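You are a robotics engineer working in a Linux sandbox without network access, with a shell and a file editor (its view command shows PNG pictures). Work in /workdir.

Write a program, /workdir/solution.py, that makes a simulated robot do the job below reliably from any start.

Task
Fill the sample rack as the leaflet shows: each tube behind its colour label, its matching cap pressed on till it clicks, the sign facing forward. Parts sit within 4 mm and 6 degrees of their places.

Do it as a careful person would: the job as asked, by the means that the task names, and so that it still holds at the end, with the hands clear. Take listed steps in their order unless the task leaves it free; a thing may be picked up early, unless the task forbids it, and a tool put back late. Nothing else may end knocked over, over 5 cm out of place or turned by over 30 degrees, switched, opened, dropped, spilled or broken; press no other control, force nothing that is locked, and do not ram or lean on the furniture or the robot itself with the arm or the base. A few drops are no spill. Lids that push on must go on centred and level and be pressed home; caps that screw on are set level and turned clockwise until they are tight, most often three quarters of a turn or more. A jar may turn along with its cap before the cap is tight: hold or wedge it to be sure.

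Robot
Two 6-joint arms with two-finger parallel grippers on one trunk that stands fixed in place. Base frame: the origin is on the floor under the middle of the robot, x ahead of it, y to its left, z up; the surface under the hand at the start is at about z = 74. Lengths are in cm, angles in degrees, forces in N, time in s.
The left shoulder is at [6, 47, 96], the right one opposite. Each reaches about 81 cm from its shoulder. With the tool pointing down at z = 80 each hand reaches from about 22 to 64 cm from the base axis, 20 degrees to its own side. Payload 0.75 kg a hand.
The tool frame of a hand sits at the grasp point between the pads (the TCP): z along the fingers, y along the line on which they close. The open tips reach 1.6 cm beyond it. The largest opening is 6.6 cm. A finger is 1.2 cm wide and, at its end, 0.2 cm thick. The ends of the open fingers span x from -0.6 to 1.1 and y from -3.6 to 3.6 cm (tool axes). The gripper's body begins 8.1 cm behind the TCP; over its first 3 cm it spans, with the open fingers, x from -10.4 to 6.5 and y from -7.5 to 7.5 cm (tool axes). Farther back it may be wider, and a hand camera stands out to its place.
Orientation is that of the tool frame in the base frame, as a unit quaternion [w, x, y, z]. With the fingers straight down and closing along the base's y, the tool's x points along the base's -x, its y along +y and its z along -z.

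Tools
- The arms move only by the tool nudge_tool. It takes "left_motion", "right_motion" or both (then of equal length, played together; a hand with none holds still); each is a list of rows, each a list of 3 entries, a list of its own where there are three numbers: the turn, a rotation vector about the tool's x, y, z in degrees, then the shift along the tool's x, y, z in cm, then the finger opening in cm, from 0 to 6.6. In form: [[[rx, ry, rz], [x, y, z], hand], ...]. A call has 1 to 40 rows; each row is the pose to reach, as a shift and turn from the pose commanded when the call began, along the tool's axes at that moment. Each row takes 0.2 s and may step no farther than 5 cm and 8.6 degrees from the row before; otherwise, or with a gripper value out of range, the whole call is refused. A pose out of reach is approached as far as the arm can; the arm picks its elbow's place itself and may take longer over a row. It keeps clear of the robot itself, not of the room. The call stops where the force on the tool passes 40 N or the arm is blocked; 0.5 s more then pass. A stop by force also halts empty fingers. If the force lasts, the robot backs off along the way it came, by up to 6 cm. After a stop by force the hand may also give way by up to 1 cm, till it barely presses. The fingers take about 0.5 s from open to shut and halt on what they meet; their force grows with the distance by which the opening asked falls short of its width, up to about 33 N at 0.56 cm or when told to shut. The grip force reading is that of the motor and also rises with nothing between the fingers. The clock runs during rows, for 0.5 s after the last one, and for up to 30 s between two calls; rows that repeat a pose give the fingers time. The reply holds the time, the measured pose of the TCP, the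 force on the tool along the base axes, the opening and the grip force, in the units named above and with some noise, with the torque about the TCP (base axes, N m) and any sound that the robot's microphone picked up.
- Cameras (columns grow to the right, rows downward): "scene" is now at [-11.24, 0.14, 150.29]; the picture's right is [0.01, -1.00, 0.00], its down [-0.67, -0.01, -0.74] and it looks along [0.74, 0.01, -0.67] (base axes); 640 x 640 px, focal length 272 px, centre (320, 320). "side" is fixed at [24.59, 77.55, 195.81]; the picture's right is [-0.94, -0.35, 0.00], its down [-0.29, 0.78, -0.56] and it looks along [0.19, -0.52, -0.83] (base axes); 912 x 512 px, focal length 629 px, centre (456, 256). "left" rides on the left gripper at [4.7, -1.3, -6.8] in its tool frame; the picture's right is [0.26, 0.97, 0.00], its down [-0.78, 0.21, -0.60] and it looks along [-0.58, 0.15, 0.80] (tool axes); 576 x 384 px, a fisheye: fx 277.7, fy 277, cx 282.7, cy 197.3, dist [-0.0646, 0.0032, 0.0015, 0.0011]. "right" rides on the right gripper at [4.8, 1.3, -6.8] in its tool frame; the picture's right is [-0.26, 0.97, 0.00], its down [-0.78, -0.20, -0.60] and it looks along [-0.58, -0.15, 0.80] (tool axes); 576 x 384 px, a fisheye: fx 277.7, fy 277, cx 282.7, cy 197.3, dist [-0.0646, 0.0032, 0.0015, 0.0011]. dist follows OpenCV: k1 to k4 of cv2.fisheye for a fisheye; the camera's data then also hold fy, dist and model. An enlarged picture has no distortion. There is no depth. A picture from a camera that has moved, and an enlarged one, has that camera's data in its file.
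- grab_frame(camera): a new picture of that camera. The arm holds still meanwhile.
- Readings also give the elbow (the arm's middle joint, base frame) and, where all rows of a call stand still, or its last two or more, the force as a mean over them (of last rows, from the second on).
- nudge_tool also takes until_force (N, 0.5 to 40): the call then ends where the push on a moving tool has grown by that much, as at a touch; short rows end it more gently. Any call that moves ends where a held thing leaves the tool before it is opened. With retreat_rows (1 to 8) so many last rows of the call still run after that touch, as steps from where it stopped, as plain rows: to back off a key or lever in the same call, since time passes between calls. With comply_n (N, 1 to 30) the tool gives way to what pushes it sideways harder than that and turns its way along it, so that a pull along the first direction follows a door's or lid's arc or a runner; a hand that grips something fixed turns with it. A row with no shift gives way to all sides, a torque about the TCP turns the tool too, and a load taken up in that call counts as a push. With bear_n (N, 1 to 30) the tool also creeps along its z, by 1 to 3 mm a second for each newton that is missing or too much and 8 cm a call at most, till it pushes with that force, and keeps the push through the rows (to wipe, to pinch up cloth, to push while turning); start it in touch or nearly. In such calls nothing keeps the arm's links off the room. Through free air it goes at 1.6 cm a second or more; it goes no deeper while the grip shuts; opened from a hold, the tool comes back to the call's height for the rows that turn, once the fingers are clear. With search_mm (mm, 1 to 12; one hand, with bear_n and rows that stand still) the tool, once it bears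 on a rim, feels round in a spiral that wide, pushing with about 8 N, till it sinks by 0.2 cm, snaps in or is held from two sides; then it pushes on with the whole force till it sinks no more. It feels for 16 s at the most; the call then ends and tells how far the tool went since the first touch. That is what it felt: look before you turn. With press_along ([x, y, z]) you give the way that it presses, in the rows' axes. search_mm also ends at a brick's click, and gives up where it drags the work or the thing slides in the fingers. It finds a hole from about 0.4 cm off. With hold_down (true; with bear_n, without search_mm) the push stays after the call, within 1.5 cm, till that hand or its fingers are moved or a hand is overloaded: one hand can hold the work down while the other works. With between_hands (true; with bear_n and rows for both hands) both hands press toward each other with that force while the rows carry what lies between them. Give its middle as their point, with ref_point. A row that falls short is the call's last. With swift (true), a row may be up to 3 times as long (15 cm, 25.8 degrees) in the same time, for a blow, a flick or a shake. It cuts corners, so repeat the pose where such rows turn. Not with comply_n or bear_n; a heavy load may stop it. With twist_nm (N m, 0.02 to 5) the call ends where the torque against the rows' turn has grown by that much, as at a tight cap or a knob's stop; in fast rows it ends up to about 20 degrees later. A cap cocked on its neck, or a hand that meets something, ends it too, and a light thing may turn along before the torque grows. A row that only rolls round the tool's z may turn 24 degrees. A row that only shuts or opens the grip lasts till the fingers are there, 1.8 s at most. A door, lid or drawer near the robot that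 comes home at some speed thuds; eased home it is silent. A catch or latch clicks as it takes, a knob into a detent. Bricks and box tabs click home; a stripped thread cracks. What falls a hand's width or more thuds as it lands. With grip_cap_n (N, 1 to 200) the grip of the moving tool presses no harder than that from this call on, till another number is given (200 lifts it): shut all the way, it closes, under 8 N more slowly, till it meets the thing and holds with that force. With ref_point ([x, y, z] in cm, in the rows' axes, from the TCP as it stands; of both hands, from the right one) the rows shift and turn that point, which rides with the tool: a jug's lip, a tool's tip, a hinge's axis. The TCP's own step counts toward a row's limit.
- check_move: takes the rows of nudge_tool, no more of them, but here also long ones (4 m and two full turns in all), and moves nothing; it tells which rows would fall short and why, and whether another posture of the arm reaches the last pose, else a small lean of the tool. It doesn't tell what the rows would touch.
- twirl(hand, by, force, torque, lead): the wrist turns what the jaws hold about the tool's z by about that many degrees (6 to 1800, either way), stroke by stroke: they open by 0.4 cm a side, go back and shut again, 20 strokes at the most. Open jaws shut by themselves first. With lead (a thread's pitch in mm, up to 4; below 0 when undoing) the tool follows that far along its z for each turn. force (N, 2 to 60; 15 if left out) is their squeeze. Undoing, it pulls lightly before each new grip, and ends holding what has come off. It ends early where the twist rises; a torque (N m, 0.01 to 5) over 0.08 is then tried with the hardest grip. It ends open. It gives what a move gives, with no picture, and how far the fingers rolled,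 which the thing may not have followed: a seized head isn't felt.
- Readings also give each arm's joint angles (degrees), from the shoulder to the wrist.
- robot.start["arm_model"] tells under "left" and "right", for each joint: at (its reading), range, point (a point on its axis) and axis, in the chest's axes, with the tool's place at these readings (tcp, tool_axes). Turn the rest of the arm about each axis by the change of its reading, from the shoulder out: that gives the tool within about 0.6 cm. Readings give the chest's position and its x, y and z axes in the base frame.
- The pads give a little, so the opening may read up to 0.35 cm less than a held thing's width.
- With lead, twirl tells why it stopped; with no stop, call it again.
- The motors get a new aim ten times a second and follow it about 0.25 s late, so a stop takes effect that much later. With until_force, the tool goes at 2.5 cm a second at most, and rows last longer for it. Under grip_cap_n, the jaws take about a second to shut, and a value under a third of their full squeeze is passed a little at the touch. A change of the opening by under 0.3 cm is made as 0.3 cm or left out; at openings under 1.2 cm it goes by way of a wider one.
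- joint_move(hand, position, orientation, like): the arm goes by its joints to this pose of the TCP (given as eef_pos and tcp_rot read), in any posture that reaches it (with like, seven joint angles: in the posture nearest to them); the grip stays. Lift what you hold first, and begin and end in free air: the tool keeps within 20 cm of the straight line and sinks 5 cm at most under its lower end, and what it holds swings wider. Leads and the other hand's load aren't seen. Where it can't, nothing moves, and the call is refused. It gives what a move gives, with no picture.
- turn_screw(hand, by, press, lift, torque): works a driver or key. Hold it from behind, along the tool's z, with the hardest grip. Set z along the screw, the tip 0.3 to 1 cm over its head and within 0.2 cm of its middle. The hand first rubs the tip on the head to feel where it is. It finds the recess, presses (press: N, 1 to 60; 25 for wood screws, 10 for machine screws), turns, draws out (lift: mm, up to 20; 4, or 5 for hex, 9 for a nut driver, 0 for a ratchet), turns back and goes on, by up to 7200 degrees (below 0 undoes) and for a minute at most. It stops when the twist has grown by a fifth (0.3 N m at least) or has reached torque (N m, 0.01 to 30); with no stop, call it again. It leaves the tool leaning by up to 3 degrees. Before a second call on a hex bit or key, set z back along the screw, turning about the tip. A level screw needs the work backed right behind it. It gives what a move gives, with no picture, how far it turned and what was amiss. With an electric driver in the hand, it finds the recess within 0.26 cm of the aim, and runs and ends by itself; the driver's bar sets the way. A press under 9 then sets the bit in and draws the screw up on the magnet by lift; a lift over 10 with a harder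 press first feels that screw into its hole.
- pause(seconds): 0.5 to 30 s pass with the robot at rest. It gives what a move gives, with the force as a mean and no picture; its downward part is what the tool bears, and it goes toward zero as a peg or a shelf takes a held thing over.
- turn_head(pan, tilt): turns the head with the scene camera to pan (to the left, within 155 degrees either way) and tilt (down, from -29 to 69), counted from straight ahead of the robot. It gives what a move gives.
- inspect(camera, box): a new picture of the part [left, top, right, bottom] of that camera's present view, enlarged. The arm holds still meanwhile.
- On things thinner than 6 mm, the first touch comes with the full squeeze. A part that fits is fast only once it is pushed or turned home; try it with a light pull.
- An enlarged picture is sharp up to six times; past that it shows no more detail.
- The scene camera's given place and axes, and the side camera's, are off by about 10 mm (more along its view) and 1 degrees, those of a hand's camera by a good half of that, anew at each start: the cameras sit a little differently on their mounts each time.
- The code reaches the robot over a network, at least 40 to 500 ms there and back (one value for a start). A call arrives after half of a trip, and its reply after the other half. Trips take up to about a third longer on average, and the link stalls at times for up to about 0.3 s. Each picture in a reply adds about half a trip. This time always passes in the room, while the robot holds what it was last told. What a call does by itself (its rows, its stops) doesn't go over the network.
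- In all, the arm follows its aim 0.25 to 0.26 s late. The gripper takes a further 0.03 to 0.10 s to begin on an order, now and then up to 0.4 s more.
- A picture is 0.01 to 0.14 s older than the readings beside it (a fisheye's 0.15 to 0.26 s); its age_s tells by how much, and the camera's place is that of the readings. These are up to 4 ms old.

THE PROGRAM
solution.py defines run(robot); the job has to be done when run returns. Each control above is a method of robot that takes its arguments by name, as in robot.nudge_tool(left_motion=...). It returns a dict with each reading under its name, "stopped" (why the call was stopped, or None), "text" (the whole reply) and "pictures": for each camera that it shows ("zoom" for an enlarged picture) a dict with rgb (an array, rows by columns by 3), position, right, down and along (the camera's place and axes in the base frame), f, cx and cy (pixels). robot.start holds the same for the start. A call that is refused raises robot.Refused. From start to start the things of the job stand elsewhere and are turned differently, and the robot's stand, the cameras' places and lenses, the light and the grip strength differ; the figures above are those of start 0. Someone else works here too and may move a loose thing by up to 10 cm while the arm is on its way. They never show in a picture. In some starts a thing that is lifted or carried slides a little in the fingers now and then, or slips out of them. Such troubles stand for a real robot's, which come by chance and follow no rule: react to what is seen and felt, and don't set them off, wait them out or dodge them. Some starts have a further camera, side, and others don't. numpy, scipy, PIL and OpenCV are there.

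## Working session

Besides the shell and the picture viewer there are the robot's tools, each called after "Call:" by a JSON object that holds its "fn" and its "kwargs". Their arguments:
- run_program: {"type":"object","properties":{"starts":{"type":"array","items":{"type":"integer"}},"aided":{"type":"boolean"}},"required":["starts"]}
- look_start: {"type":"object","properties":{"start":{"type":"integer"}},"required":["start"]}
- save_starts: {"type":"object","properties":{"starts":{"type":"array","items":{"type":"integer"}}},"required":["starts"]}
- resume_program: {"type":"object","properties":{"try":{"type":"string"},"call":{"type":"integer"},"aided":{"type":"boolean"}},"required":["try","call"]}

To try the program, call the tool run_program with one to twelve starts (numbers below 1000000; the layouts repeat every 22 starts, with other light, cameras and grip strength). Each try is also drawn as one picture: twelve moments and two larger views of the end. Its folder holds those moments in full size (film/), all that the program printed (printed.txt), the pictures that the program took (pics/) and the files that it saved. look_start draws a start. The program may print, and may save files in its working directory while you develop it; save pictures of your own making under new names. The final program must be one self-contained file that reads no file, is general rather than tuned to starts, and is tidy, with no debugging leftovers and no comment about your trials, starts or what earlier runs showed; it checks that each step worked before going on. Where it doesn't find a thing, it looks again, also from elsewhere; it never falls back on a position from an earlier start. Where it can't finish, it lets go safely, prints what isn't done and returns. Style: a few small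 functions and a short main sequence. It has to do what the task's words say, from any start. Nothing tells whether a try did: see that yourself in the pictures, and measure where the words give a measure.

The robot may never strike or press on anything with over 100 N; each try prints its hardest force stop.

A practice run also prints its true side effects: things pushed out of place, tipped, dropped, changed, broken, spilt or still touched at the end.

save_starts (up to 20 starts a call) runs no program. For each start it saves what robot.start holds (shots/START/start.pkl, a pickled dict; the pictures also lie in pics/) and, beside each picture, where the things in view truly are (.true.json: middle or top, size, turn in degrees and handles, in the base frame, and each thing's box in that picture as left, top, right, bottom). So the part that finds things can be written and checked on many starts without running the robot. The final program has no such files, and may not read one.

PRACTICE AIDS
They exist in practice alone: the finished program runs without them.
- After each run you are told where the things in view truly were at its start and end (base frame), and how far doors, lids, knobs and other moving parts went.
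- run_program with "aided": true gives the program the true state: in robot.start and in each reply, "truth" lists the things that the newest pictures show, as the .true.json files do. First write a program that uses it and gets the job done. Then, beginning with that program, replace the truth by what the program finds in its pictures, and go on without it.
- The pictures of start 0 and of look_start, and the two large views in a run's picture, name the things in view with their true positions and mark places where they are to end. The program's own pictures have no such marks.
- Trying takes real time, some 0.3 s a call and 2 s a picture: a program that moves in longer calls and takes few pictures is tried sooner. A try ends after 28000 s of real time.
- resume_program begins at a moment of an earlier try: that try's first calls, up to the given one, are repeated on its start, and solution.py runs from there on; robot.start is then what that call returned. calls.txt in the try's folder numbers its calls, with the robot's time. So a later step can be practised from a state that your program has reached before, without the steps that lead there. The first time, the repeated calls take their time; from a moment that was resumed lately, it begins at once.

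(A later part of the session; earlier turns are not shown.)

```bash
cd /workdir && cat src/g_bench.py src/h_plan.py src/i_parts.py
```

```text
# ---------------------------------------------------------------- the bench

SPOTS = np.array([(x, y, TABLE) for x in np.arange(20, 78, 0.7) for y in np.arange(-62, 62.1, 0.7)])
LOOKOUTS = [(36, 36), (36, 14), (52, 32), (28, 50), (44, 4)]


def nearness(pose):
    return 0 if pose is None else 0.5 * np.exp(-(norm(SPOTS - pose[:3, 3]) / 2) ** 2)


class Bench:
    """The robot, what it knows of the things on the table, and its ways of looking again."""

    def __init__(self, robot):
        self.robot, self.hands, self.head = robot, [Hand(robot, "left"), Hand(robot, "right")], Head(robot)
        self.rack = Thing("rack", RACK_BLOCKS)
        self.sign = Thing("sign", [[(-10, -0.25, 0), (10, 0.25, 9.5)]])
        self.foot = Thing("sign's foot", [[(-5, -2, -0.5), (5, 2, 1.5)]])
        self.tubes, self.caps = ([Part(colour, kind) for colour in COLOURS] for kind in SHAPES)
        self.stations, self.views, self.keep_free = [], [], np.empty((0, 3))

    def things(self, *without):
        """The things whose place is known and that no hand holds."""
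        absent = [*without, *(hand.load for hand in self.hands)]
        return [thing for thing in [self.rack, self.sign, self.foot, *self.tubes, *self.caps]
                if thing.pose is not None and thing not in absent]

    def loose(self, parts):
        return [part for part in parts if not part.done and all(part is not hand.load for hand in self.hands)]

    def set_rack(self, pose):
        for thing in self.things():
            if thing.done:
                thing.pose = pose @ inverse(self.rack.pose) @ thing.pose
        self.rack.pose = pose

    def rack_edges(self, eye):
        """The rack's outline without what the other things hide of it."""
        edges, local = rack_outline(eye), inverse(self.rack.pose)
        placed = [(thing.pose, thing) for thing in self.things(self.rack)]
        placed += [(hand.pose @ hand.hold, hand.load) for hand in self.hands if hand.load]
        corners = np.reshape([apply(local @ pose, thing.hull()) for pose, thing in placed], (-1, 8, 3))
        return edges[~crosses(np.stack([corners.min(1), corners.max(1)], 1), edges[:, :3], eye)]

    def rack_from(self, view, least=0.4):
        """The rack's pose as a close view shows it, which makes up for the error of that camera's pose."""
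        pose, support, _ = fit([view], self.rack_edges, self.rack.pose, [0.5, 0.5, 2, 1, 1, 0.3],
                               reaches=(16, 10, 6, 4, 3, 2))
        trace('rack', pose, support)
        if support < least:
            raise Mishap("the rack is not where it was")
        return pose

    def raised(self, hand, pose):
        """A pose lifted till the hand and its load clear everything on the table."""
        points = hand.points(hand.opening)
        if hand.load:
            points = np.vstack([points, apply(hand.hold, hand.load.hull())])
        top = max([TABLE + 12] + [apply(thing.pose, thing.hull())[:, 2].max() for thing in self.things()])
        return hand.drawn_in(shift(max(top + 2.5 - apply(pose, points)[:, 2].min(), 0) * Z) @ pose)

    def rise(self, hand):
        above = self.raised(hand, hand.pose)
        if above[2, 3] > hand.pose[2, 3] + 0.5:
            heights = np.linspace(0, above[2, 3] - hand.pose[2, 3], 7)[1:]
            hand.follow([hand.solve(hand.drawn_in(shift(height * Z) @ hand.pose)) for height in heights])
        if hand.adrift:
            hand.anchor()

    def go_above(self, hand, pose):
        self.rise(hand)
        hand.travel(self.raised(hand, pose))

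    def park(self, *hands):
        for hand in hands or self.hands:
            home = frame(leaning(0, 0), [28, 47 * hand.sign, 106])
            if norm(hand.pose[:3, 3] - home[:3, 3]) > 3:
                self.go_above(hand, home)

    def overviews(self):
        """Views of the table from the head, then from more and more places of the hands."""
        self.park()
        for y in (0, 32, -32):
            yield self.head.look(np.array([47, y, 77]), 34)
        for (x, y), hand in itertools.product(LOOKOUTS, self.hands):
            place = np.array([x, hand.sign * y, 102])
            self.go_above(hand, frame(leaning(bearing(place - hand.shoulder), 20), place))
            view = hand.look(FINGERS)
            self.park()
            yield view

    def find_rack(self, view):
        known = self.rack.pose is not None
        outline = self.rack_edges if known else rack_outline
        pose, support = fit([view], outline, self.rack.pose, ON_TABLE)[:2] if known else (None, 0)
        trace('track', support)
        if support < 0.7:
            found = search_table(view, outline, np.array([48, 0, TABLE]), (22, 24), range(0, 360, 8), 2)
            pose, support = found if found[1] > support + 0.1 else (pose, support)
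            trace('search', found[1])
        if support > 0.5 and view.sees(pose[:3, 3]):
            self.set_rack(pose)
            return True
        return False

    def find_sign(self, view):
        pose, support = (None, 0) if self.sign.pose is None else fit([view], sign_outline, self.sign.pose, ON_TABLE)[:2]
        if support < 0.5:
            centre = np.array([60, 0, TABLE + 0.5])
            pose, support = search_table(view, sign_outline, centre, (24, 58), range(-170, -9, 8))
        if support > 0.5:
            self.sign.pose = self.foot.pose = pose
        return support > 0.5

    def find_parts(self, views):
        """Places every loose part where these views show it; its last place counts for, doubted ones against."""
        for parts in filter(None, (self.loose(self.tubes), self.loose(self.caps))):
            pixels = [probes(view, parts[0], SPOTS + parts[0].height / 2 * Z, Z) for view in views]
            for part in parts:
                alike = [apply(thing.pose, thing.hull()) for thing in self.things(part)
                         if thing in (self.rack, self.foot, self.tubes[part.layer])]
                score = sum(evidence(view, part, spots, alike) for view, spots in zip(views, pixels))
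                score += nearness(part.pose) - sum(map(nearness, part.doubts))
                part.pose = shift(SPOTS[score.argmax()]) if score.max() > 0.4 else None

    def in_place(self, part, view):
        """Whether a view shows a part at its seat in the rack, which then counts as done."""
        def outline(eye):
            edges = part.outline(eye)
            edges[:, 9] = VIVID_ORANGE if part.layer == ORANGE else part.layer
            return edges[~crosses(RACK_BLOCKS - part.seat, edges[:, :3], eye)]

        seat = self.rack.pose @ shift(part.seat)
        pose, support, _ = fit([view], outline, seat, [0, 0, 0, 0.3, 0.3, 0.3], reaches=(5, 3, 2, 2), grain=2)
        trace('seated', part, pose, support, seat)
        part.done = support > 0.55 and norm((pose - seat)[:3, 3]) < 0.7
        part.pose = seat if part.done else None
        return part.done

    def survey(self):
        """Looks till the rack, the sign and all loose parts are found."""
        self.views, rack, sign = [], False, self.sign.done or any(hand.load is self.sign for hand in self.hands)
        for view in self.overviews():
            self.views.append(view)
            rack = rack or self.find_rack(view)
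            sign = sign or len(self.views) > 1 and self.find_sign(view)
            for part in self.loose(self.tubes + self.caps):
                if rack and part.pose is None and part.seat is not None:
                    self.in_place(part, view)
            if rack and sign and len(self.views) > 2:
                self.find_parts(self.views[1:])
                if all(part.pose is not None for part in self.tubes + self.caps):
                    return
        missing = [part.name for part in self.tubes + self.caps if part.pose is None]
        raise Mishap("could not find the " + ("rack" if not rack else "sign" if not sign else ", ".join(missing)))

    def calibrate(self, count):
        """Sets the arms' joint offsets and the head camera's pose from views of the rack where it stands."""
        if not any(self.find_rack(view) for view in self.overviews()):
            raise Mishap("could not find the rack")
        rack, station = self.rack.pose, len(self.stations)
        self.stations.append(rack)
        for hand in self.hands:
            for pose in hand.viewpoints(rack[:3, 3] + 5 * Z, count):
                self.go_above(hand, pose)
                hand.sight(rack, station)
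            self.park()
        self.stations = calibrate(self.hands, self.stations)
        self.head.adjust(self.head.look(rack[:3, 3] + 5 * Z, 24), rack, self.stations[-1])
        self.set_rack(self.stations[-1])
        trace('sightings', *[len(hand.sightings) for hand in self.hands])
        if min(len(hand.sightings) for hand in self.hands) < 6:
            raise Mishap("the hands have seen too little of the rack")

    def read_labels(self):
        """Gives each tube and cap its seat behind the label of its colour."""
        swatches = apply(self.rack.pose, LABELS[:, None] + lattice([(-0.8, 0, 0.3), (0.8, 0, 0.7)], 0.4))
        shares = np.zeros((len(COLOURS), len(HOLES)))
        for view in self.overviews():
            shown = [(sample(layer, view.pixels(swatches)) * view.sees(swatches)).mean(1) for layer in view.layers]
            shares = np.maximum(shares, shown[:len(COLOURS)])
            colours, holes = linear_sum_assignment(-shares)
            if shares[colours, holes].min() > 0.4:
                for part in self.tubes + self.caps:
                    part.seat = HOLES[holes[part.layer]] + SEAT_HEIGHTS[part.kind] * Z
                return
        raise Mishap("could not read the rack's labels")


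# ---------------------------------------------------------------- choosing how to take things

GRIPS = {"tube": (7.5, (0.2, 0, 0.3)), "cap": (1.0, (0.3, 0, 1.1))}
OPEN, RELEASE, TIGHT = 5.4, 4.4, 100
TILTS = {22: 0, 30: 0.3, 14: 0.4, 38: 0.8, 46: 1.5, 4: 1.5}


def strain(hand, poses, opening, things):
    """What speaks against working at these poses: near joint limits, a twisted wrist, little room."""
    margin = min(hand.margin(pose) for pose in poses)
    if margin < 1.5:
        return np.inf
    points = np.vstack([apply(pose, hand.points(opening)) for pose in poses])
    room = min([thing.distance(points).min() for thing in things] + [9])
    if room < 0.2 or points[:, 2].min() < TABLE + 0.1:
        return np.inf
    twisted, tight = norm(hand.solve(poses[0])[[3, 5]] / [60, 90]), margin < 4 or room < 0.8
    return twisted ** 2 + (max(28 - margin, 0) / 12) ** 2 + max(2.4 - room, 0) ** 2 + TIGHT * tight


def best_turn(hand, place, hold, opening, things):
    """The least strain with which a part that is held so can stand at a place, and the tool's pose for it."""
    poses = [place @ frame(turn(Z, spin)) @ inverse(hold) for spin in range(0, 360, 10)]
    strains = [strain(hand, [pose, shift(6 * Z) @ pose], opening, things) for pose in poses]
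    return min(strains), poses[np.argmin(strains)]


def hold_for(part, tilt):
    """A part's pose in the tool frame when the fingers take it at this tilt to its axis."""
    height, point = GRIPS[part.kind]
    return shift(point) @ inverse(frame(leaning(0, tilt), height * Z))


def choose_grasp(bench, part, places, things):
    """The hand, the tool's pose and the hold with which to take a part to that hand's place, or None."""
    best, choice = TIGHT, None
    for (tilt, cost), (hand, place) in itertools.product(TILTS.items(), zip(bench.hands, places)):
        if cost < best:
            hold = hold_for(part, tilt)
            taking, grasp = best_turn(hand, part.pose, hold, OPEN, things)
            if cost + taking < best:
                total = cost + taking + best_turn(hand, place, hold, RELEASE, things)[0]
                if total < best:
                    best, choice = total, (hand, grasp, hold)
    return choice


def free_place(bench, hand, part):
    """A bare place on the hand's side of the table, far from everything else."""
    spots = SPOTS[(abs(SPOTS[:, 0] - 42) < 13) & (abs(hand.sign * SPOTS[:, 1] - 37) < 15)]
    spots = spots[norm((spots - hand.shoulder)[:, :2]) > 29]
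    room = np.min([thing.distance(spots + Z) for thing in bench.things(part)], 0)
    for point in bench.keep_free:
        room = np.minimum(room, norm((spots - point)[:, :2]) - 1)
    bare = np.max([sample(blur(view.layers[BARE], 8), view.pixels(spots)) * view.sees(spots) for view in bench.views], 0)
    return shift(spots[np.argmax(np.minimum(room, 12) + 10 * bare - 0.05 * norm(spots - [38, 30 * hand.sign, TABLE]))])


# ---------------------------------------------------------------- tubes and caps

# The lean, and steps of: its share, the way sideways, the height over the rim, the push beyond that.
HOOKS = {"tube": (12, [(1, 0.45, 0.9, 0), (1, 0.45, 0, 0.4), (1, -0.5, 0, 0.5), (0, -0.5, -0.2, 0.5), (0, 0, -0.8, 0.5)]),
         "cap": (20, [(1, -0.55, 1.1, 0), (1, -0.55, 0.1, 0.1), (1, 1.2, 0, 0.2), (0, 1, -0.2, 0.5), (0, 0, -0.8, 0.5)])}


def doubt(part, pose, why):
    """Notes that a part may not be at a pose after all; gives the mishap to raise."""
    part.doubts.append(pose)
    return Mishap(f"the {part.name} {why}")


def locate(view, part):
    """Sets a part's place on the table from a close view."""
    guess = align(view, part.outline, part.pose, np.eye(4), [0, 0, 0, span(1.5, 0.25), span(1.5, 0.25), 0], 3)[1]
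    pose, support, _ = fit([view], part.outline, guess, [0, 0, 0, 1, 1, 0], reaches=(6, 4, 3, 2, 2), grain=2)
    trace('locate', part, pose, support)
    if support < 0.4:
        raise doubt(part, part.pose, "is not where it was")
    part.pose = pose


def measure_hold(hand):
    """Measures anew how a part sits in the fingers, where it may have slid; gives the view."""
    check_grip(hand, hand.load)
    part, view = hand.load, hand.look()
    pinch, first = shift(GRIPS[part.kind][0] * Z), hand.pose @ hand.first_hold
    turns = span(8, 1) if part.kind == "tube" else 0
    unmoved = align(view, part.outline, first, pinch, [0, span(1, 1), 0, 0, 0, span(0.1, 0.1)], 3)[0]
    score, guess = align(view, part.outline, first, pinch, [0, turns, 0, 0, 0, span(1.3, 0.1) - 0.9], 3)
    pose, support, _ = fit([view], part.outline, guess, [0, 2.5, 0, 0.15, 0, 0.3], pinch, (5, 4, 3, 2, 2, 2), 2)
    moved = support > 0.4 and (part.kind == "cap" or score > unmoved + 4.5)
    hand.hold = inverse(hand.pose) @ pose if moved else hand.first_hold
    trace('hold', hand, pose, support, score - unmoved)
    return view


def check_grip(hand, part):
    if abs(hand.width - 2 * part.radius + 0.15) > 0.3:
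        raise Mishap(f"the {part.name} is not in the fingers")


def pick(bench, hand, part, grasp, hold):
    aside = shift(-part.pose[:3, 3]) @ grasp
    hand.opening = OPEN
    bench.go_above(hand, grasp)
    view, expected = hand.look(), part.pose
    bench.find_parts([view])
    if part.pose is None or norm(part.pose[:3, 3] - expected[:3, 3]) > 2.5:
        raise doubt(part, expected, "has been moved")
    locate(view, part)
    hand.move(shift(part.pose[:3, 3] + 3.5 * Z) @ aside, 1.5)
    locate(hand.look(), part)
    hand.move(shift(part.pose[:3, 3]) @ aside, 0.5)
    hand.settle(shift(part.pose[:3, 3]) @ aside)
    hand.grip(0)
    check_grip(hand, part)
    hand.load, hand.hold, hand.first_hold, part.doubts = part, hold, hold, []
    measure_hold(hand)
    bench.rise(hand)


def release(bench, hand):
    hand.relax()
    hand.load.pose = shift((hand.pose @ hand.hold)[:3, 3])
    hand.grip(RELEASE)
    hand.load = None
    bench.rise(hand)


def carry(bench, hand, place, things):
    """Brings the held part high above a place; gives its pose at that place."""
    cost, pose = best_turn(hand, place, hand.hold, RELEASE, things)
    if cost == np.inf:
        raise Mishap(f"there is no room to set the {hand.load.name} down")
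    bench.go_above(hand, pose)
    return pose @ hand.hold


def set_down(bench, hand):
    part = hand.load
    place = carry(bench, hand, free_place(bench, hand, part), bench.things())
    measure_hold(hand)
    pose = place @ inverse(hand.hold)
    hand.move(shift(3 * Z) @ pose)
    hand.move(shift(0.6 * Z) @ pose, 1)
    hand.settle(shift(0.6 * Z) @ pose, hand.hold[:3, 3], within=0.25)
    hand.move(shift(-0.4 * hand.softness() * Z) @ pose, 0.25, free=False)
    release(bench, hand)
    part.pose[2, 3] = TABLE


def take(bench, part, places=None, depth=0):
    """Picks a part up so that it can be set at one of two places, one for each hand; first makes room for that."""
    things = bench.things(part, bench.tubes[part.layer] if bench.tubes[part.layer].done else None)
    choice = choose_grasp(bench, part, places or [free_place(bench, hand, part) for hand in bench.hands], things)
    if choice:
        bench.park(*[hand for hand in bench.hands if hand is not choice[0]])
        pick(bench, choice[0], part, *choice[1:])
        return choice[0]
    others = bench.loose([other for other in bench.tubes + bench.caps if other is not part])
    if depth > 3 or not (places or others):
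        raise doubt(part, part.pose, "is out of reach")
    blocker = part if places else min(others, key=lambda other: other.distance(apply(part.pose, part.hull(2))).min() - other.height)
    set_down(bench, take(bench, blocker, None, depth + 1))
    return take(bench, part, places, depth + 1)


def thread_in(hand, keys, point):
    """Leads a point of the held thing, slowly and in touch, through some poses."""
    tool = shift(-point) @ inverse(hand.hold)
    hand.move(shift(1.5 * Z) @ keys[0] @ tool)
    hand.move(keys[0] @ tool, 1)
    hand.settle(keys[0] @ tool, apply(hand.hold, point))
    trace('hover', hand, keys[-1])
    path = []
    for start, end in zip(keys, keys[1:]):
        change = untwist(inverse(start) @ end)
        count = int(max(norm(change[:3]) / 2, norm(change[3:]) / 0.25)) + 1
        path += [hand.solve(between(start, end, (i + 1) / count) @ tool) for i in range(count)]
    hand.follow(path, free=False)
    trace('in', hand, keys[-1])


def sunk(hand, rim):
    return rim[2, 3] - (hand.pose @ hand.hold)[2, 3]


def tilt_in(hand, rim, things, firm):
    """Hooks the held tube's edge into, or the cap's over, a rim and rights it; tells whether it has entered."""
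    def keys(lean):
        return [rim @ frame(turn(X, share * lean), [0, np.sign(lean) * y, z - firm * push]) for share, y, z, push in steps]

    def cost(lean):
        poses = [key @ inverse(hand.hold) for key in keys(lean)[:3]]
        return min(strain(hand, poses, hand.width, things), 2 * TIGHT) - abs(lean) - 0.01 * hand.margin(poses[0])

    most, steps = HOOKS[hand.load.kind]
    thread_in(hand, keys(min(most * np.array([1, -1, 0.8, -0.8, 0.6, -0.6]), key=cost)), 0 * Z)
    return hand.snapped or sunk(hand, rim) > 0.45


def slide_home(hand, rim):
    """Lowers the held tube to the bottom of its hole."""
    depth = SEAT_DEPTHS["tube"]
    hand.move(shift(-(depth + 0.4 * hand.softness()) * Z) @ rim @ inverse(hand.hold), 0.25, free=False)
    trace('press', hand, rim)
    return sunk(hand, rim) > depth - 0.8


def press_home(hand, rim):
    """Presses the held cap straight down, harder and harder, till it snaps."""
    x, y, _ = (hand.pose @ hand.hold)[:3, 3]
    for _ in range(12):
        if hand.snapped or hand.reply["stopped"] or hand.reply[hand.side + "_ft_force"][2] > 30:
            break
        hand.push(frame(rim[:3, :3], [x, y, (hand.pose @ hand.hold)[2, 3] - 0.45]) @ inverse(hand.hold))
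        trace('press', hand, shift(-1.1 * Z) @ rim)
    return hand.snapped


def check_seated(bench, part):
    if not any(bench.in_place(part, view) for view in itertools.islice(bench.overviews(), 3)):
        raise Mishap(f"the {part.name} is not to be seen in its place")


def place_part(bench, part):
    """Sets a tube into its hole or presses a cap onto its tube."""
    place, depth = shift(apply(bench.rack.pose, part.seat)), SEAT_DEPTHS[part.kind]
    hand = take(bench, part, [place] * 2)
    things, hand.snapped = bench.things(bench.tubes[part.layer]), False
    finish = slide_home if part.kind == "tube" else press_home
    for aside, firm in ((-0.05, 1), (0.3, 1.2), (-0.35, 1.2), (0.1, 1.4)):
        pose = carry(bench, hand, place, things)
        bench.rack_from(measure_hold(hand))
        hand.move(shift(7 * Z) @ pose @ inverse(hand.hold))
        rim = frame(pose[:3, :3], apply(bench.rack_from(measure_hold(hand)), part.seat)) @ shift([aside, 0, depth])
        if norm((hand.hold - hand.first_hold)[:3, 3]) > 1.6:
            raise Mishap(f"the {part.name} has slid in the fingers")
        if tilt_in(hand, rim, things, firm * hand.softness()) and finish(hand, rim):
            release(bench, hand)
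            return check_seated(bench, part)
    raise Mishap(f"the {part.name} does not go home")
```

```bash
cd /workdir && cat src/j_rack.py src/k_sign.py src/z_main.py; cat dev/dbg.py dev/tr.py
```

```text
# ---------------------------------------------------------------- bringing the rack within reach of both arms

RACK_GOAL = frame(turn(Z, -90), [35.5, -1.5, TABLE])
FRICTION_CENTRE, GYRATION = 1.5j, 15.0
PIN = np.array([0.4, 0, -0.05])
FENCE = np.array([(x, y, TABLE) for x in (19, 70, 74, 78) for y in span(40, 4)])


def flat(points):
    """Points of the table's plane as complex numbers."""
    return points[..., 0] + 1j * points[..., 1]


def dragged(centre, heading, hole, way, length):
    """The rack's centre and heading after a finger in one of its holes has gone a length along a way."""
    lever = heading * (hole - FRICTION_CENTRE)
    before = np.angle(lever / way)
    after = 2 * np.arctan(np.tan(before / 2) * np.exp(-abs(lever) * length / (GYRATION ** 2 + abs(lever) ** 2)))
    turned = heading * np.exp(1j * (after - before))
    return centre + heading * hole + way * length - turned * hole, turned


def gaps(centre, heading, points):
    local = (flat(points) - centre[..., None]) / heading[..., None]
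    return np.maximum(abs(local.real) - 15, abs(local.imag) - 7.3)


def astray(centre, heading):
    return abs(centre - flat(RACK_GOAL[:3, 3])) + 20 * abs(np.angle(heading / flat(RACK_GOAL[:3, 0])))


def rack_at(centre, heading):
    return frame(turn(Z, np.angle(heading, deg=True)), [centre.real, centre.imag, TABLE])


def pins_for(bench, hole):
    """The tool's poses, in the rack's frame, with shut fingers in a hole and the rest of the hand clear."""
    pins, points = [], bench.hands[0].points(0)
    filled = [bench.rack] + [part for part in bench.tubes + bench.caps if part.done]
    for tilt, spin in itertools.product((0, 8, 16, 24), range(0, 360, 15)):
        pin = frame(leaning(spin, tilt), hole) @ shift(-PIN)
        bulk = apply(bench.rack.pose @ pin, points[points[:, 2] < -1.6])
        pins += [pin] * int(min(thing.distance(bulk).min() for thing in filled) > 0.6)
    return np.array(pins).reshape(-1, 4, 4)


def plan_strokes(bench, pins):
    """A beam search for few strokes that take the rack to its goal: each is a hand, a hole and the rack's poses."""
    compass, lengths = np.exp(1j * np.radians(range(0, 360, 15))), np.r_[0:4, 4:21:2]
    leans = np.array([(flat(-HAND * choice[:, :3, 2])[:, None] / compass).real.max(0, initial=-99) for choice in pins])
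    holes, shoulders = flat(HOLES)[:, None, None], flat(np.array([hand.shoulder for hand in bench.hands]))
    fence = np.vstack([FENCE, apply(bench.sign.pose, bench.sign.hull(2.5))[::2], apply(bench.foot.pose, bench.foot.hull())])
    parts = np.array([part.pose[:3, 3] for part in bench.tubes + bench.caps if not part.done]).reshape(-1, 3)
    centres, headings = flat(bench.rack.pose[None, :3, 3]), flat(bench.rack.pose[None, :3, 0])
    least = np.minimum(gaps(centres, headings, fence)[0] - 0.7, 3)
    plans, costs, moved = [[]], np.zeros(1), gaps(flat(RACK_GOAL[None, :3, 3]), flat(RACK_GOAL[None, :3, 0]), parts) < 6
    for count in range(1, 8):
        centre, heading = dragged(centres[:, None, None, None], headings[:, None, None, None], holes, compass[:, None], lengths)
        toward = (shoulders[:, None, None, None, None] - centre) / heading - holes
        reach = abs(toward) - leans[np.arange(8)[:, None, None], np.int32(np.round(np.angle(toward, deg=True) / 15))]
        allowed = np.logical_and.accumulate((reach < 58) & (gaps(centre, heading, fence) > least).all(-1), -1)
        swept = np.logical_or.accumulate(gaps(centre, heading, parts) < 5, 3) | moved[:, None, None, None]
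        cost = costs[:, None, None, None] + 0.05 * lengths + 0.5 * np.maximum.accumulate(reach - 54, -1).clip(0)
        rank = np.where(allowed & (lengths > 0), cost + 1.5 * swept.sum(-1) + astray(centre, heading), np.inf)
        order = np.unravel_index(np.argsort(rank, None)[:min(np.isfinite(rank).sum(), 4000)], rank.shape)
        cells = np.round(centre[order[1:]] / 3) + 100 * np.round(np.angle(heading[order[1:]]) * 6)
        best = tuple(index[np.sort(np.unique(cells, return_index=True)[1])[:24]] for index in order)
        plans = [plans[b] + [(h, k, list(map(rack_at, centre[b, k, w, :n + 1], heading[b, k, w, :n + 1])))]
                 for h, b, k, w, n in zip(*best)]
        centres, headings, costs, moved = centre[best[1:]], heading[best[1:]], cost[best], swept[best[1:]]
        if not plans or astray(centres, headings).min() < 1.5:
            break
    return plans and plans[np.argmax(astray(centres, headings) < 1.5)]


def choose_stroke(bench):
    """The hand, the tool's pose in the rack's frame and the rack's poses for the next stroke, or None."""
    pins = [pins_for(bench, hole) for hole in HOLES]
    while strokes := plan_strokes(bench, pins):
        index, hole, poses = strokes[0]
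        hand, covered = bench.hands[index], lattice([(-15, -7.3, 0), (15, 7.3, 0)], 5)
        bench.keep_free = np.vstack([apply(pose, covered) for *_, way in strokes for pose in way[::2]])
        for end in range(len(poses), 1, -1):
            costs = [strain(hand, [poses[0] @ pin, poses[end - 1] @ pin], 0, [bench.sign]) + (angle(pin[:3, 2], -Z) / 20) ** 2
                     for pin in pins[hole]]
            if min(costs) < TIGHT:
                return hand, pins[hole][np.argmin(costs)], poses[:end]
        pins[hole] = pins[hole][:0]
    return None


def drag(bench, hand, pin, poses):
    """Sets the shut fingers into a hole and draws the rack through some poses."""
    bench.park(*[other for other in bench.hands if other is not hand])
    hand.opening = 0
    bench.go_above(hand, poses[0] @ pin)
    bench.rack_from(hand.look())
    hand.move(shift(5 * Z) @ poses[0] @ pin)
    rack = bench.rack_from(hand.look())
    path = [shift(apply(rack @ pin, PIN) - apply(poses[0] @ pin, PIN)) @ pose @ pin for pose in poses]
    hand.move(shift(2.2 * Z) @ path[0], 1)
    hand.settle(shift(2.2 * Z) @ path[0], within=0.2)
    hand.move(path[0], 0.5, free=False)
    lack = hand.pose[2, 3] - path[0][2, 3]
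    trace('pin', hand, path[0])
    if lack > 0.8:
        raise Mishap("the fingers missed the rack's hole")
    for index in [*range(1, len(path)), -1]:
        pose = path[index]
        bench.set_rack(poses[index])
        if hand.push(shift(np.clip(hand.pose[2, 3] - pose[2, 3], 0, 0.7) * Z) @ pose)["stopped"]:
            break
        trace('pin', hand, pose)
    hand.relax()
    bench.rise(hand)


def stroke(bench, hand, pin, poses):
    """Sets aside a part that is in the rack's way, or else draws the rack one stroke toward its goal."""
    sweep = np.vstack([apply(pose, bench.rack.hull(2)) for pose in poses])
    bulk = np.vstack([apply(pose @ pin, hand.points(0)) for pose in poses])
    for part in bench.loose(bench.tubes + bench.caps):
        room = part.distance(sweep).min()
        if room < min(3.5, bench.rack.distance(apply(part.pose, part.hull())).min() - 0.5) or part.distance(bulk).min() < 2:
            return set_down(bench, take(bench, part))
    drag(bench, hand, pin, poses)


def bring_rack(bench, within):
    """Looks over the table, and draws the rack toward its goal till it is near enough or can go no nearer."""
    for _ in range(40):
        bench.survey()
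        trace('survey', bench)
        choice = astray(flat(bench.rack.pose[:3, 3]), flat(bench.rack.pose[:3, 0])) > within and choose_stroke(bench)
        if not choice:
            return
        stroke(bench, *choice)


# ---------------------------------------------------------------- the sign

FOOT_EDGE, SIGN_BACK, SIGN_THICKNESS = np.array([0, -2, -0.5]), np.array([0, 0.25, 9.5]), 0.5


def sign_grip(hand, x, lean):
    """The tool's pose in the sign's frame, with the fingers over its top edge and leaning along it."""
    return frame(leaning(90 - 90 * hand.sign, lean), [hand.sign * x, 0, 9.5]) @ shift([-0.2, 0, 1.3])


def tipping_poses(sign, grip, tip, slant):
    """The tool's way round the sign's top edge, tipping it forward with its foot into the grip, and out of the foot."""
    def straddle(share, opening):
        """The far pad lies on the top edge."""
        top = FOOT_EDGE + turn(X, share * tip) @ (SIGN_BACK - FOOT_EDGE)
        axes = turn(X, slant + share * (tip - slant))
        return sign @ frame(axes, top) @ shift([0, -opening / 2, -9.5]) @ grip @ shift((share - 1) * 1.2 * Z)

    cosine, sine = np.cos(np.radians(slant)), np.sin(np.radians(slant))
    gap = (6.6 * cosine - 1.7 * sine - SIGN_THICKNESS) / (1 + cosine)
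    poses = [straddle(*step) for step in ((0, 6.6 - 2 * gap), (1 / 3, 4.8), (2 / 3, 3.2), (1, 1.8), (1, SIGN_THICKNESS))]
    return [poses[0] @ shift(-5 * Z), *poses, shift(sign[:3, :3] @ turn(X, tip) @ (2.5 * Z)) @ poses[-1]]


def plan_tipping(bench):
    """The hand, its grip, and the small tip and slant that bring the sign's top edge well within reach."""
    def cost(option):
        hand, x, lean, tip, slant = option
        margin = min(map(hand.margin, tipping_poses(bench.sign.pose, sign_grip(hand, x, lean), tip, slant)))
        return 2 * abs(x) + 0.05 * abs(lean - 20) + 0.4 * tip + 0.1 * slant + 0.3 * max(12 - margin, 0) ** 2

    best = min(itertools.product(bench.hands, (0, -3, 3), range(-30, 31, 10), range(0, 46, 5), range(20, 57, 6)), key=cost)
    if cost(best) > 75:
        raise Mishap("the sign is out of reach")
    trace('tipping', best[0].side, *best[1:])
    return best[0], sign_grip(*best[:3]), *best[3:]


def take_sign(bench):
    sign, (hand, grip, tip, slant) = bench.sign, plan_tipping(bench)
    above = hand.drawn_in(tipping_poses(sign.pose, grip, tip, slant)[0])
    hand.opening = 6.6
    bench.go_above(hand, above)
    hand.move(above)
    view = hand.look(FINGERS)
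    guess = align(view, sign_outline, sign.pose, np.eye(4), [0, 0, span(4, 2), span(1.5, 0.3), span(1.5, 0.3), 0], 3)[1]
    pose, support, _ = fit([view], sign_outline, guess, [0.3, 0.5, 3, 1, 1, 0.3])
    trace('sign', pose, support)
    if support < 0.45:
        raise Mishap("the sign is not where it was")
    for pose, opening in zip(tipping_poses(pose, grip, tip, slant), (6.6, 6.6, 4.8, 3.2, 1.8, 0, 0)):
        hand.opening = opening
        hand.move(hand.drawn_in(pose), 0.7, free=opening > 5)
        trace('tip', hand, pose)
    if hand.width < 0.2:
        raise Mishap("the fingers missed the sign")
    hand.load, hand.hold = sign, inverse(grip)
    bench.rise(hand)


def sign_in_view(view, guess):
    """The sign's pose as the head sees it, given the plane in which it stands."""
    pinch = shift(8 * Z)
    guess = align(view, sign_outline, guess, pinch, [0, span(16, 2), 0, span(2.4, 0.3), 0, span(2.1, 0.3)], 3)[1]
    pose, support, _ = fit([view], sign_outline, guess, [0, 5, 0, 1, 0, 1], pinch)
    trace('sign', pose, support)
    if support < 0.3:
        raise Mishap("the sign is not to be seen")
    return pose


def bring_sign(bench, hand, place):
    """Carries the sign to 4 cm above a place, and gives the head's view of it."""
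    pose = hand.drawn_in(shift(4 * Z) @ place @ inverse(hand.hold))
    bench.go_above(hand, pose)
    hand.move(pose)
    if not 0.2 < hand.width < 0.8:
        raise Mishap("the sign is not in the fingers")
    return bench.head.look(place[:3, 3] + 3 * Z, 22)


def stand_sign(bench, hand):
    """Stands the sign on the table, loose between the fingers."""
    place = frame(turn(Z, -90), [42, 34 * hand.sign, TABLE])
    view = bring_sign(bench, hand, place)
    hand.hold = inverse(hand.pose) @ sign_in_view(view, hand.pose @ hand.hold)
    hand.move(shift(0.8 * Z) @ place @ inverse(hand.hold), 1)
    hand.move(shift(-0.2 * Z) @ place @ inverse(hand.hold), 0.25, free=False)
    trace('stood', hand, place)
    hand.relax()
    pose = frame(place[:3, :3], [*(hand.pose @ hand.hold)[:2, 3], TABLE])
    hand.grip(1.5)
    return pose


def regrip_sign(bench, hand, grip):
    pose = stand_sign(bench, hand)
    hand.move(pose @ grip, 1)
    hand.settle(pose @ grip, within=0.25)
    hand.grip(0)
    hand.hold = inverse(grip)
    trace('regrip', hand, pose)


def slot_in(hand, seat):
    """Hooks a lower corner of the sign into the slot, slides it to the slot's end, and lowers the rest after it."""
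    steps = [(14, 5, 9.2, 0.25, 0.9), (14, 5, 9.2, 0.25, -0.5), (14, 5, 9.2, -0.7, -0.6), (0, 4, 9.2, -0.35, -0.8),
             (0, 4, 10.4, -0.25, -0.9), (0, 4, 10.3, -0.25, -1.6), (0, 0, 10, -0.25, -SLOT_DEPTH - 0.1)]
    end = -hand.sign
    keys = [seat @ frame(turn(X, slant) @ turn(Y, end * dip), [end * x, y, z + SLOT_DEPTH]) for slant, dip, x, y, z in steps]
    thread_in(hand, keys, np.array([10 * end, -0.25, 0]))


def head_on_rack(bench, view, rack):
    """The head's view, with its camera's pose corrected so that the rack stands at the given pose."""
    view.pose = rack @ inverse(bench.rack_from(view)) @ view.pose
    return view


def sign_seated(bench, rack):
    seat = rack @ shift(SLOT - SLOT_DEPTH * Z)
    view = head_on_rack(bench, bench.head.look(seat[:3, 3] + 3 * Z, 22), rack)
    miss = untwist(inverse(seat) @ sign_in_view(view, seat))
    trace('miss', miss)
    return abs(miss[1]) < 1.2 and norm(miss[3:]) < 0.45


def place_sign(bench):
    bench.survey()
    if not any(hand.load for hand in bench.hands):
        take_sign(bench)
    hand = next(hand for hand in bench.hands if hand.load)
    regrip_sign(bench, hand, sign_grip(hand, -2, 25))
    for _ in range(3):
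        view = bring_sign(bench, hand, bench.rack.pose @ shift(SLOT))
        rack = bench.rack_from(hand.look(), 0)
        hand.hold = inverse(hand.pose) @ sign_in_view(head_on_rack(bench, view, rack), hand.pose @ hand.hold)
        trace('signhold', hand)
        slot_in(hand, rack @ shift(SLOT - SLOT_DEPTH * Z))
        if sign_seated(bench, rack):
            hand.relax()
            for opening in (0.9, 1.3, 3.6):
                hand.grip(opening)
            if sign_seated(bench, rack):
                hand.load, bench.sign.pose, bench.sign.done = None, bench.rack.pose @ shift(SLOT - SLOT_DEPTH * Z), True
                return bench.rise(hand)
            hand.grip(0)
    raise Mishap("the sign does not go into its slot")


# ---------------------------------------------------------------- the job

def recover(bench):
    """Sets down a tube or cap that is still held, and lifts the hands clear."""
    for hand in bench.hands:
        hand.relax()
        if hand.load is bench.sign:
            hand.grip(0)
        if hand.width < (2 if isinstance(hand.load, Part) else 0.2):
            hand.load = None
        if isinstance(hand.load, Part):
            bench.rise(hand)
            set_down(bench, hand)
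        elif hand.load is None and hand.width > 0.2:
            hand.grip(max(hand.opening, RELEASE))
        bench.rise(hand)


def insist(bench, step, *arguments):
    """Does a step, and begins it anew after a mishap; tells whether it came off."""
    for attempt in range(8):
        try:
            if attempt:
                recover(bench)
            trace('step', bench, step, arguments)
            step(bench, *arguments)
            return True
        except (Mishap, ValueError, bench.robot.Refused) as trouble:
            trace('trouble', trouble)
            print(trouble)
    return False


def wake_up(bench):
    for hand in bench.hands:
        hand.anchor()
    bench.park()
    for hand in bench.hands:
        hand.find_mount()
    bench.calibrate(8)


def set_up_rack(bench):
    bring_rack(bench, 3)
    bench.calibrate(6)
    bench.read_labels()


def add_part(bench, part):
    bring_rack(bench, 5)
    if not part.done:
        place_part(bench, part)


def check_all(bench):
    """Looks over the filled rack; what is not seen in its place no longer counts as done."""
    for cap in bench.caps:
        cap.pose, cap.done = None, False
    bench.survey()
    if not sign_seated(bench, bench.rack.pose):
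        raise Mishap("the sign does not stand in its slot")


def fill_rack(bench):
    """The leaflet's order: the back row's tubes, their caps, the front row's tubes, their caps, the sign."""
    parts = sorted(bench.tubes + bench.caps, key=lambda part: (-part.seat[1], part.seat[2], part.seat[0]))
    return (all(part.done or insist(bench, add_part, part) for part in parts)
            and (bench.sign.done or insist(bench, place_sign)) and insist(bench, check_all))


def let_go(bench):
    recover(bench)
    for hand in bench.hands:
        if hand.load:
            stand_sign(bench, hand)
            hand.load = None
    bench.park()


def run(robot):
    bench = Bench(robot)
    things = [*bench.tubes, *bench.caps, bench.sign]
    if insist(bench, wake_up) and insist(bench, set_up_rack):
        for _ in range(3):
            if not fill_rack(bench):
                break
            if all(thing.done for thing in things):
                return print("The rack is filled.")
    insist(bench, let_go)
    print("Not done:", ", ".join(thing.name for thing in things if not thing.done) or "the last check")


# ---- development only
import pickle, builtins, warnings, time, traceback
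warnings.simplefilter('ignore')
np.set_printoptions(precision=2,suppress=True,linewidth=220)
_F=open('out.txt','w'); LOG=[]; KEEP=False
def say(*a): builtins.print(*a,file=_F); _F.flush()
class Spy:
    def __init__(s,robot):
        s._r=robot; s.start=robot.start; s.Refused=robot.Refused; s.n=0; s.truth={}; s._keep('start',{},robot.start)
    def _keep(s,name,kw,r):
        d={k:v for k,v in r.items() if k not in('pictures',)}
        d['call']=name; d['n']=s.n; d['kw']={k:v for k,v in kw.items() if 'motion' not in k}
        d['pictures']={c:{**p,'rgb':cv2.imencode('.png',p['rgb'][...,::-1])[1]} if KEEP else {k:v for k,v in p.items() if k!='rgb'} for c,p in r.get('pictures',{}).items()}
        s.truth.update({t['name']:t for t in r.get('truth',[])})
        LOG.append(d); s.last=r
    def __getattr__(s,name):
        def f(**kw):
            if s.n>2200: raise SystemError('too many calls')
            r=getattr(s._r,name)(**kw); s.n+=1; s._keep(name,kw,r); return r
        return f
def save(): pickle.dump(LOG,open('log.pkl','wb'))
def extra(r):
    known=('time_s','left_','right_','chest','head','left joints','right joints','stops so')
    return ' | '.join(l for l in r['text'].split('\n') if not l.startswith(known))
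def show(a,tag,goal=None):
    r=a.reply; e=''
    if goal is not None:
        d=untwist(a.pose@inverse(goal)); e=f'err {a.pose[:3,3]-goal[:3,3]} {d[:3]}'
    say(f"#{a.robot.n} {r['time_s']:.1f} {tag} {a.side[0]}",a.pose[:3,3],e,'u',a.aim-a.joints,'f',np.array(r[a.side+'_ft_force']),'w',a.width,r['stopped'] or '',extra(r))
KNOWN={34.0:0}
CAL={19:([1.23,0.59,-0.2,-4.16,0.26,-0.73],[-0.88,-0.02,-0.54,2.69,0.08,-0.53]),11:([1.54,-0.16,0.36,-3.45,-2.8,-0.15],[-0.58,-0.15,0.04,1.61,-0.08,-0.7]),7:([-0.95,-0.15,-0.44,2.46,0.38,0.16],[-1.18,-0.19,0.46,2.95,-0.29,1.13])}
def setup(robot):
    robot=Spy(robot); A=Arm(robot,'left'),Arm(robot,'right')
    x=robot.truth['sample rack']['centre'][0]; n={53.7:19,56.2:11,54.4:7}[x]
    for a,c in zip(A,CAL[n]):
        a.offset=np.array(c); a.anchor(); a.travel(frame(leaning(0,0),[30,45*a.sign,105]))
    robot.grab_frame(camera='scene')
    return robot,A
def tr(robot,name):
    t=robot.truth[name]; return t['centre'],t.get('tilt'),t['foot_top_z'],t['yaw']
def rack_pose(robot):
    t=robot.truth['sample rack']; return frame(turn(Z,t['yaw']),[*t['centre'][:2],74])
def zoom(robot,a,box=(90,0,490,240)): return robot.inspect(camera=a.side,box=list(box))
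def about(p,R): return shift(p)@frame(R)@shift(-np.array(p))
def scene_zoom(robot,H,h):
    v=robot.start['pictures']['scene']; d=np.array(H)-v['position']; w=[v['cx']+v['f']*d@v['right']/(d@v['along']),v['cy']+v['f']*d@v['down']/(d@v['along'])]
    return robot.inspect(camera='scene',box=[int(w[0]-h),int(w[1]-h),int(w[0]+h),int(w[1]+h)])
_view_init=View.__init__
def _logged_init(self,picture,pose,white=None,hand=None,opening=0):
    _view_init(self,picture,pose,white,hand,opening); self.n=LOG[-1]['n']; LOG[-1]['view']=(pose,self.white,hand,opening)
View.__init__=_logged_init
ROBOT=None
def print(*a): say('!!',f'#{ROBOT.n}',*a); builtins.print(*a) if 'Not' in str(a[0]) else None
def tname(p):
    if p.name=='sign': return 'header sign'
    c,k=p.name.split(); return f'{c} button tube' if k=='tube' else f'{c} tube cap'
def tpose(t): return frame(turn(Z,t['yaw']),[*t['centre'][:2],t['foot_top_z'][0]])
def f2(v): return '['+' '.join(f'{x:.2f}' for x in np.ravel(v))+']'
def true_rel(hand,seat):
    """the held part's true foot relative to the true hole, in the seat's axes"""
    T=ROBOT.truth; t=T.get(tname(hand.load))
    if not t: return ''
    H=apply(tpose(T['sample rack']),hand.load.seat)
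    c=np.array(t['centre']); foot=c-(hand.pose@hand.hold)[:3,2]*hand.load.height/2
    return 'true '+f2(seat[:3,:3].T@(foot-H))+f" tilt {t.get('tilt')}"
def trace(tag,*a):
    R=ROBOT; head=f'#{R.n} {tag}'; T=R.truth
    if tag=='step':
        global BENCH; BENCH=a[0]
        LOG[-1]['state']=dump(a[0]); save()
        say(f'#{R.n} ==',a[1].__name__,*[x.name for x in a[2] if hasattr(x,'name')],'play',*[f2((h.play-JOINT_PLAY)[:,1:3]) for h in a[0].hands])
    elif tag=='track':
        if a[0]<.8: say(head,f2(a[0]))
    elif tag=='trouble':
        if not isinstance(a[0],Mishap): say('!! Error',traceback.format_exc())
    elif tag=='seated':
        p,pose,s,seat=a; LOG[-1]['note']=('seated',p.name,pose); t=T.get(tname(p)); say(head,p.name,f2((pose-seat)[:3,3]),f'sup {s:.2f}',t and (t['centre'],t.get('tilt')))
    elif tag=='sign':
        pose,s=a; LOG[-1]['note']=('sign',pose); t=T.get('header sign',{}); say(head,f2(apply(pose,4.75*Z)),f'yaw {bearing(pose[:3,0]):.1f} lean {angle(pose[:3,2],Z):.1f} sup {s:.2f}',t.get('centre'),t.get('yaw'),t.get('tilt'))
    elif tag in('tip','stood','regrip'):
        h,goal=a; t=T.get('header sign',{}); say(head,f2(h.pose[:3,3]-goal[:3,3]) if tag=='tip' else f2((h.pose@h.hold)[:3,3]-goal[:3,3]),h.reply[h.side+'_ft_force'],'w',h.width,t.get('centre'),t.get('yaw'),t.get('tilt'),(h.reply['stopped'] or '')[:70],extra(h.reply)[:60])
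    elif tag=='signhold':
        h=a[0]; G=inverse(h.hold); say(head,f2(G[:3,3]),f'lean {angle(G[:3,2],-Z):.1f}')
    elif tag in('hover','in') and a[0].load.name=='sign':
        h,seat=a; seat=seat@shift([10*h.sign,.25,0]); P=inverse(seat)@h.pose@h.hold; t=T.get('header sign',{}); k=T.get('sample rack',{})
        say(head,f2(untwist(P)),'true',f2(apply(inverse(tpose(k)),t['centre'])-SLOT-2.95*Z) if t and k else '',t.get('tilt'),t.get('yaw'),k.get('centre'),k.get('yaw'),h.reply[h.side+'_ft_force'],(h.reply['stopped'] or '')[:70],extra(h.reply)[:60])
    elif tag=='survey':
        b=a[0]; K=tpose(T['sample rack']) if 'sample rack' in T else b.rack.pose; bad=[]
        for p in b.tubes+b.caps:
            t=T.get(tname(p))
            if t and (norm(p.pose[:2,3]-t['centre'][:2])>2 or (t.get('tilt') or 0)>5): bad.append(f"{p.name} {f2(p.pose[:3,3])} true {t['centre']} tilt {t.get('tilt')}")
        say(head,len(b.views),'rack',f2(b.rack.pose[:2,3]),f'{bearing(b.rack.pose[:3,0]):.1f}','true',f2(K[:2,3]),f'{bearing(K[:3,0]):.0f}',*bad)
    elif tag=='locate':
        p,pose,s=a; t=T.get(tname(p)); LOG[-1]['note']=('locate',p.name,pose)
        say(head,p.name,f2(pose[:2,3]),'moved',f2(pose[:2,3]-p.pose[:2,3]),f'sup {s:.2f}','vs true '+f2(pose[:2,3]-t['centre'][:2]) if t else '')
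    elif tag=='hold':
        h,pose,s=a[:3]; LOG[-1]['note']=('hold',h.load.name,h.hold,pose); t=T.get(tname(h.load)); P=h.pose@h.hold; k=shift(GRIPS[h.load.kind][0]*Z); d=untwist(inverse(h.pose@h.first_hold@k)@pose@k)
        say(head,h.side[0],h.load.name,f'tilt {angle(h.hold[:3,2],-Z):.0f} w {h.width}','fit',f2(d[[1,3,5]]),f'sup {s:.2f} gain {a[3]:.1f}','true-mine '+f2(P[:3,:3].T@(t['centre']-apply(P,h.load.height/2*Z)))+f" tilt {t.get('tilt')} vs {angle(P[:3,2],Z):.0f}" if t else '')
    elif tag=='rack': LOG[-1]['note']=('rack',a[0]); say(head,f2(a[0][:3,3]),f'yaw {bearing(a[0][:3,0]):.1f} lean {angle(a[0][:3,2],Z):.1f} sup {a[1]:.2f}')
    elif tag in('hover','in','press'):
        h,seat=a; seat=frame(seat[:3,:3],[*seat[:2,3],apply(BENCH.rack.pose,h.load.seat)[2]]); P=inverse(seat)@h.pose@h.hold
        say(head,f2(P[:3,3]),f'lean {angle(P[:3,2],Z):.0f}',true_rel(h,seat),h.reply[h.side+'_ft_force'],(h.reply['stopped'] or '')[:70],extra(h.reply)[:60])
    elif tag=='pin':
        h,goal=a; t=T.get('sample rack',{}); say(head,h.side[0],f'tilt {angle(goal[:3,2],-Z):.0f}',f2(h.pose[:3,3]-goal[:3,3]),h.reply[h.side+'_ft_force'],t.get('centre'),t.get('yaw'),t.get('tilt'),(h.reply['stopped'] or '')[:70])
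    else: say(head,*[f2(x) if isinstance(x,np.ndarray) else x for x in a])
def dump(b):
    cp=lambda o,*no:pickle.loads(pickle.dumps({k:v for k,v in vars(o).items() if k not in no}))
    return dict(hands=[{**cp(h,'robot','load','reply','body'),'load':h.load and h.load.name} for h in b.hands],head={**cp(b.head,'robot','whole'),'whole':{**b.head.whole,'rgb':[0]*640}},
        things=[cp(t) for t in [b.rack,b.sign,b.foot,*b.tubes,*b.caps]],rest=cp(b,'hands','head','rack','sign','foot','tubes','caps','views','robot'))
def restore(robot,S):
    b=Bench.__new__(Bench); vars(b).update(S['rest']); b.views=[]; b.robot=robot
    def mk(c,d):
        o=c.__new__(c); vars(o).update(d); return o
    th=[mk(Part if 'kind' in d else Thing,{'doubts':[],**d}) for d in S['things']]; b.rack,b.sign,b.foot=th[:3]; b.tubes,b.caps=th[3:11],th[11:]
    b.head=mk(Head,{**S['head'],'robot':robot}); b.hands=[mk(Hand,{**d,'robot':robot}) for d in S['hands']]
    for h in b.hands:
        h.load=next((t for t in th if t.name==h.load),None); h.body=np.vstack([lattice(k,2.2) for k in HAND_BLOCKS+[h.nominal_mount[:3,3]+np.outer([-1.7,1.7],X+Y+Z)]])
        h.reply={'stopped':None,'text':''}; h.adrift=True; h.first_hold=getattr(h,'first_hold',None)
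    return b
STATE=None
def resumed(robot):
    b=restore(robot,STATE)
    if b.tubes[0].seat is None: insist(b,set_up_rack)
    print('Not done' if not fill_rack(b) else 'The rack is filled.')
_run=run
def run(robot):
    global ROBOT
    ROBOT=Spy(robot)
    try: (resumed if STATE else _run)(ROBOT)
    except Exception: say(traceback.format_exc()); builtins.print('CRASH')
    save()
```

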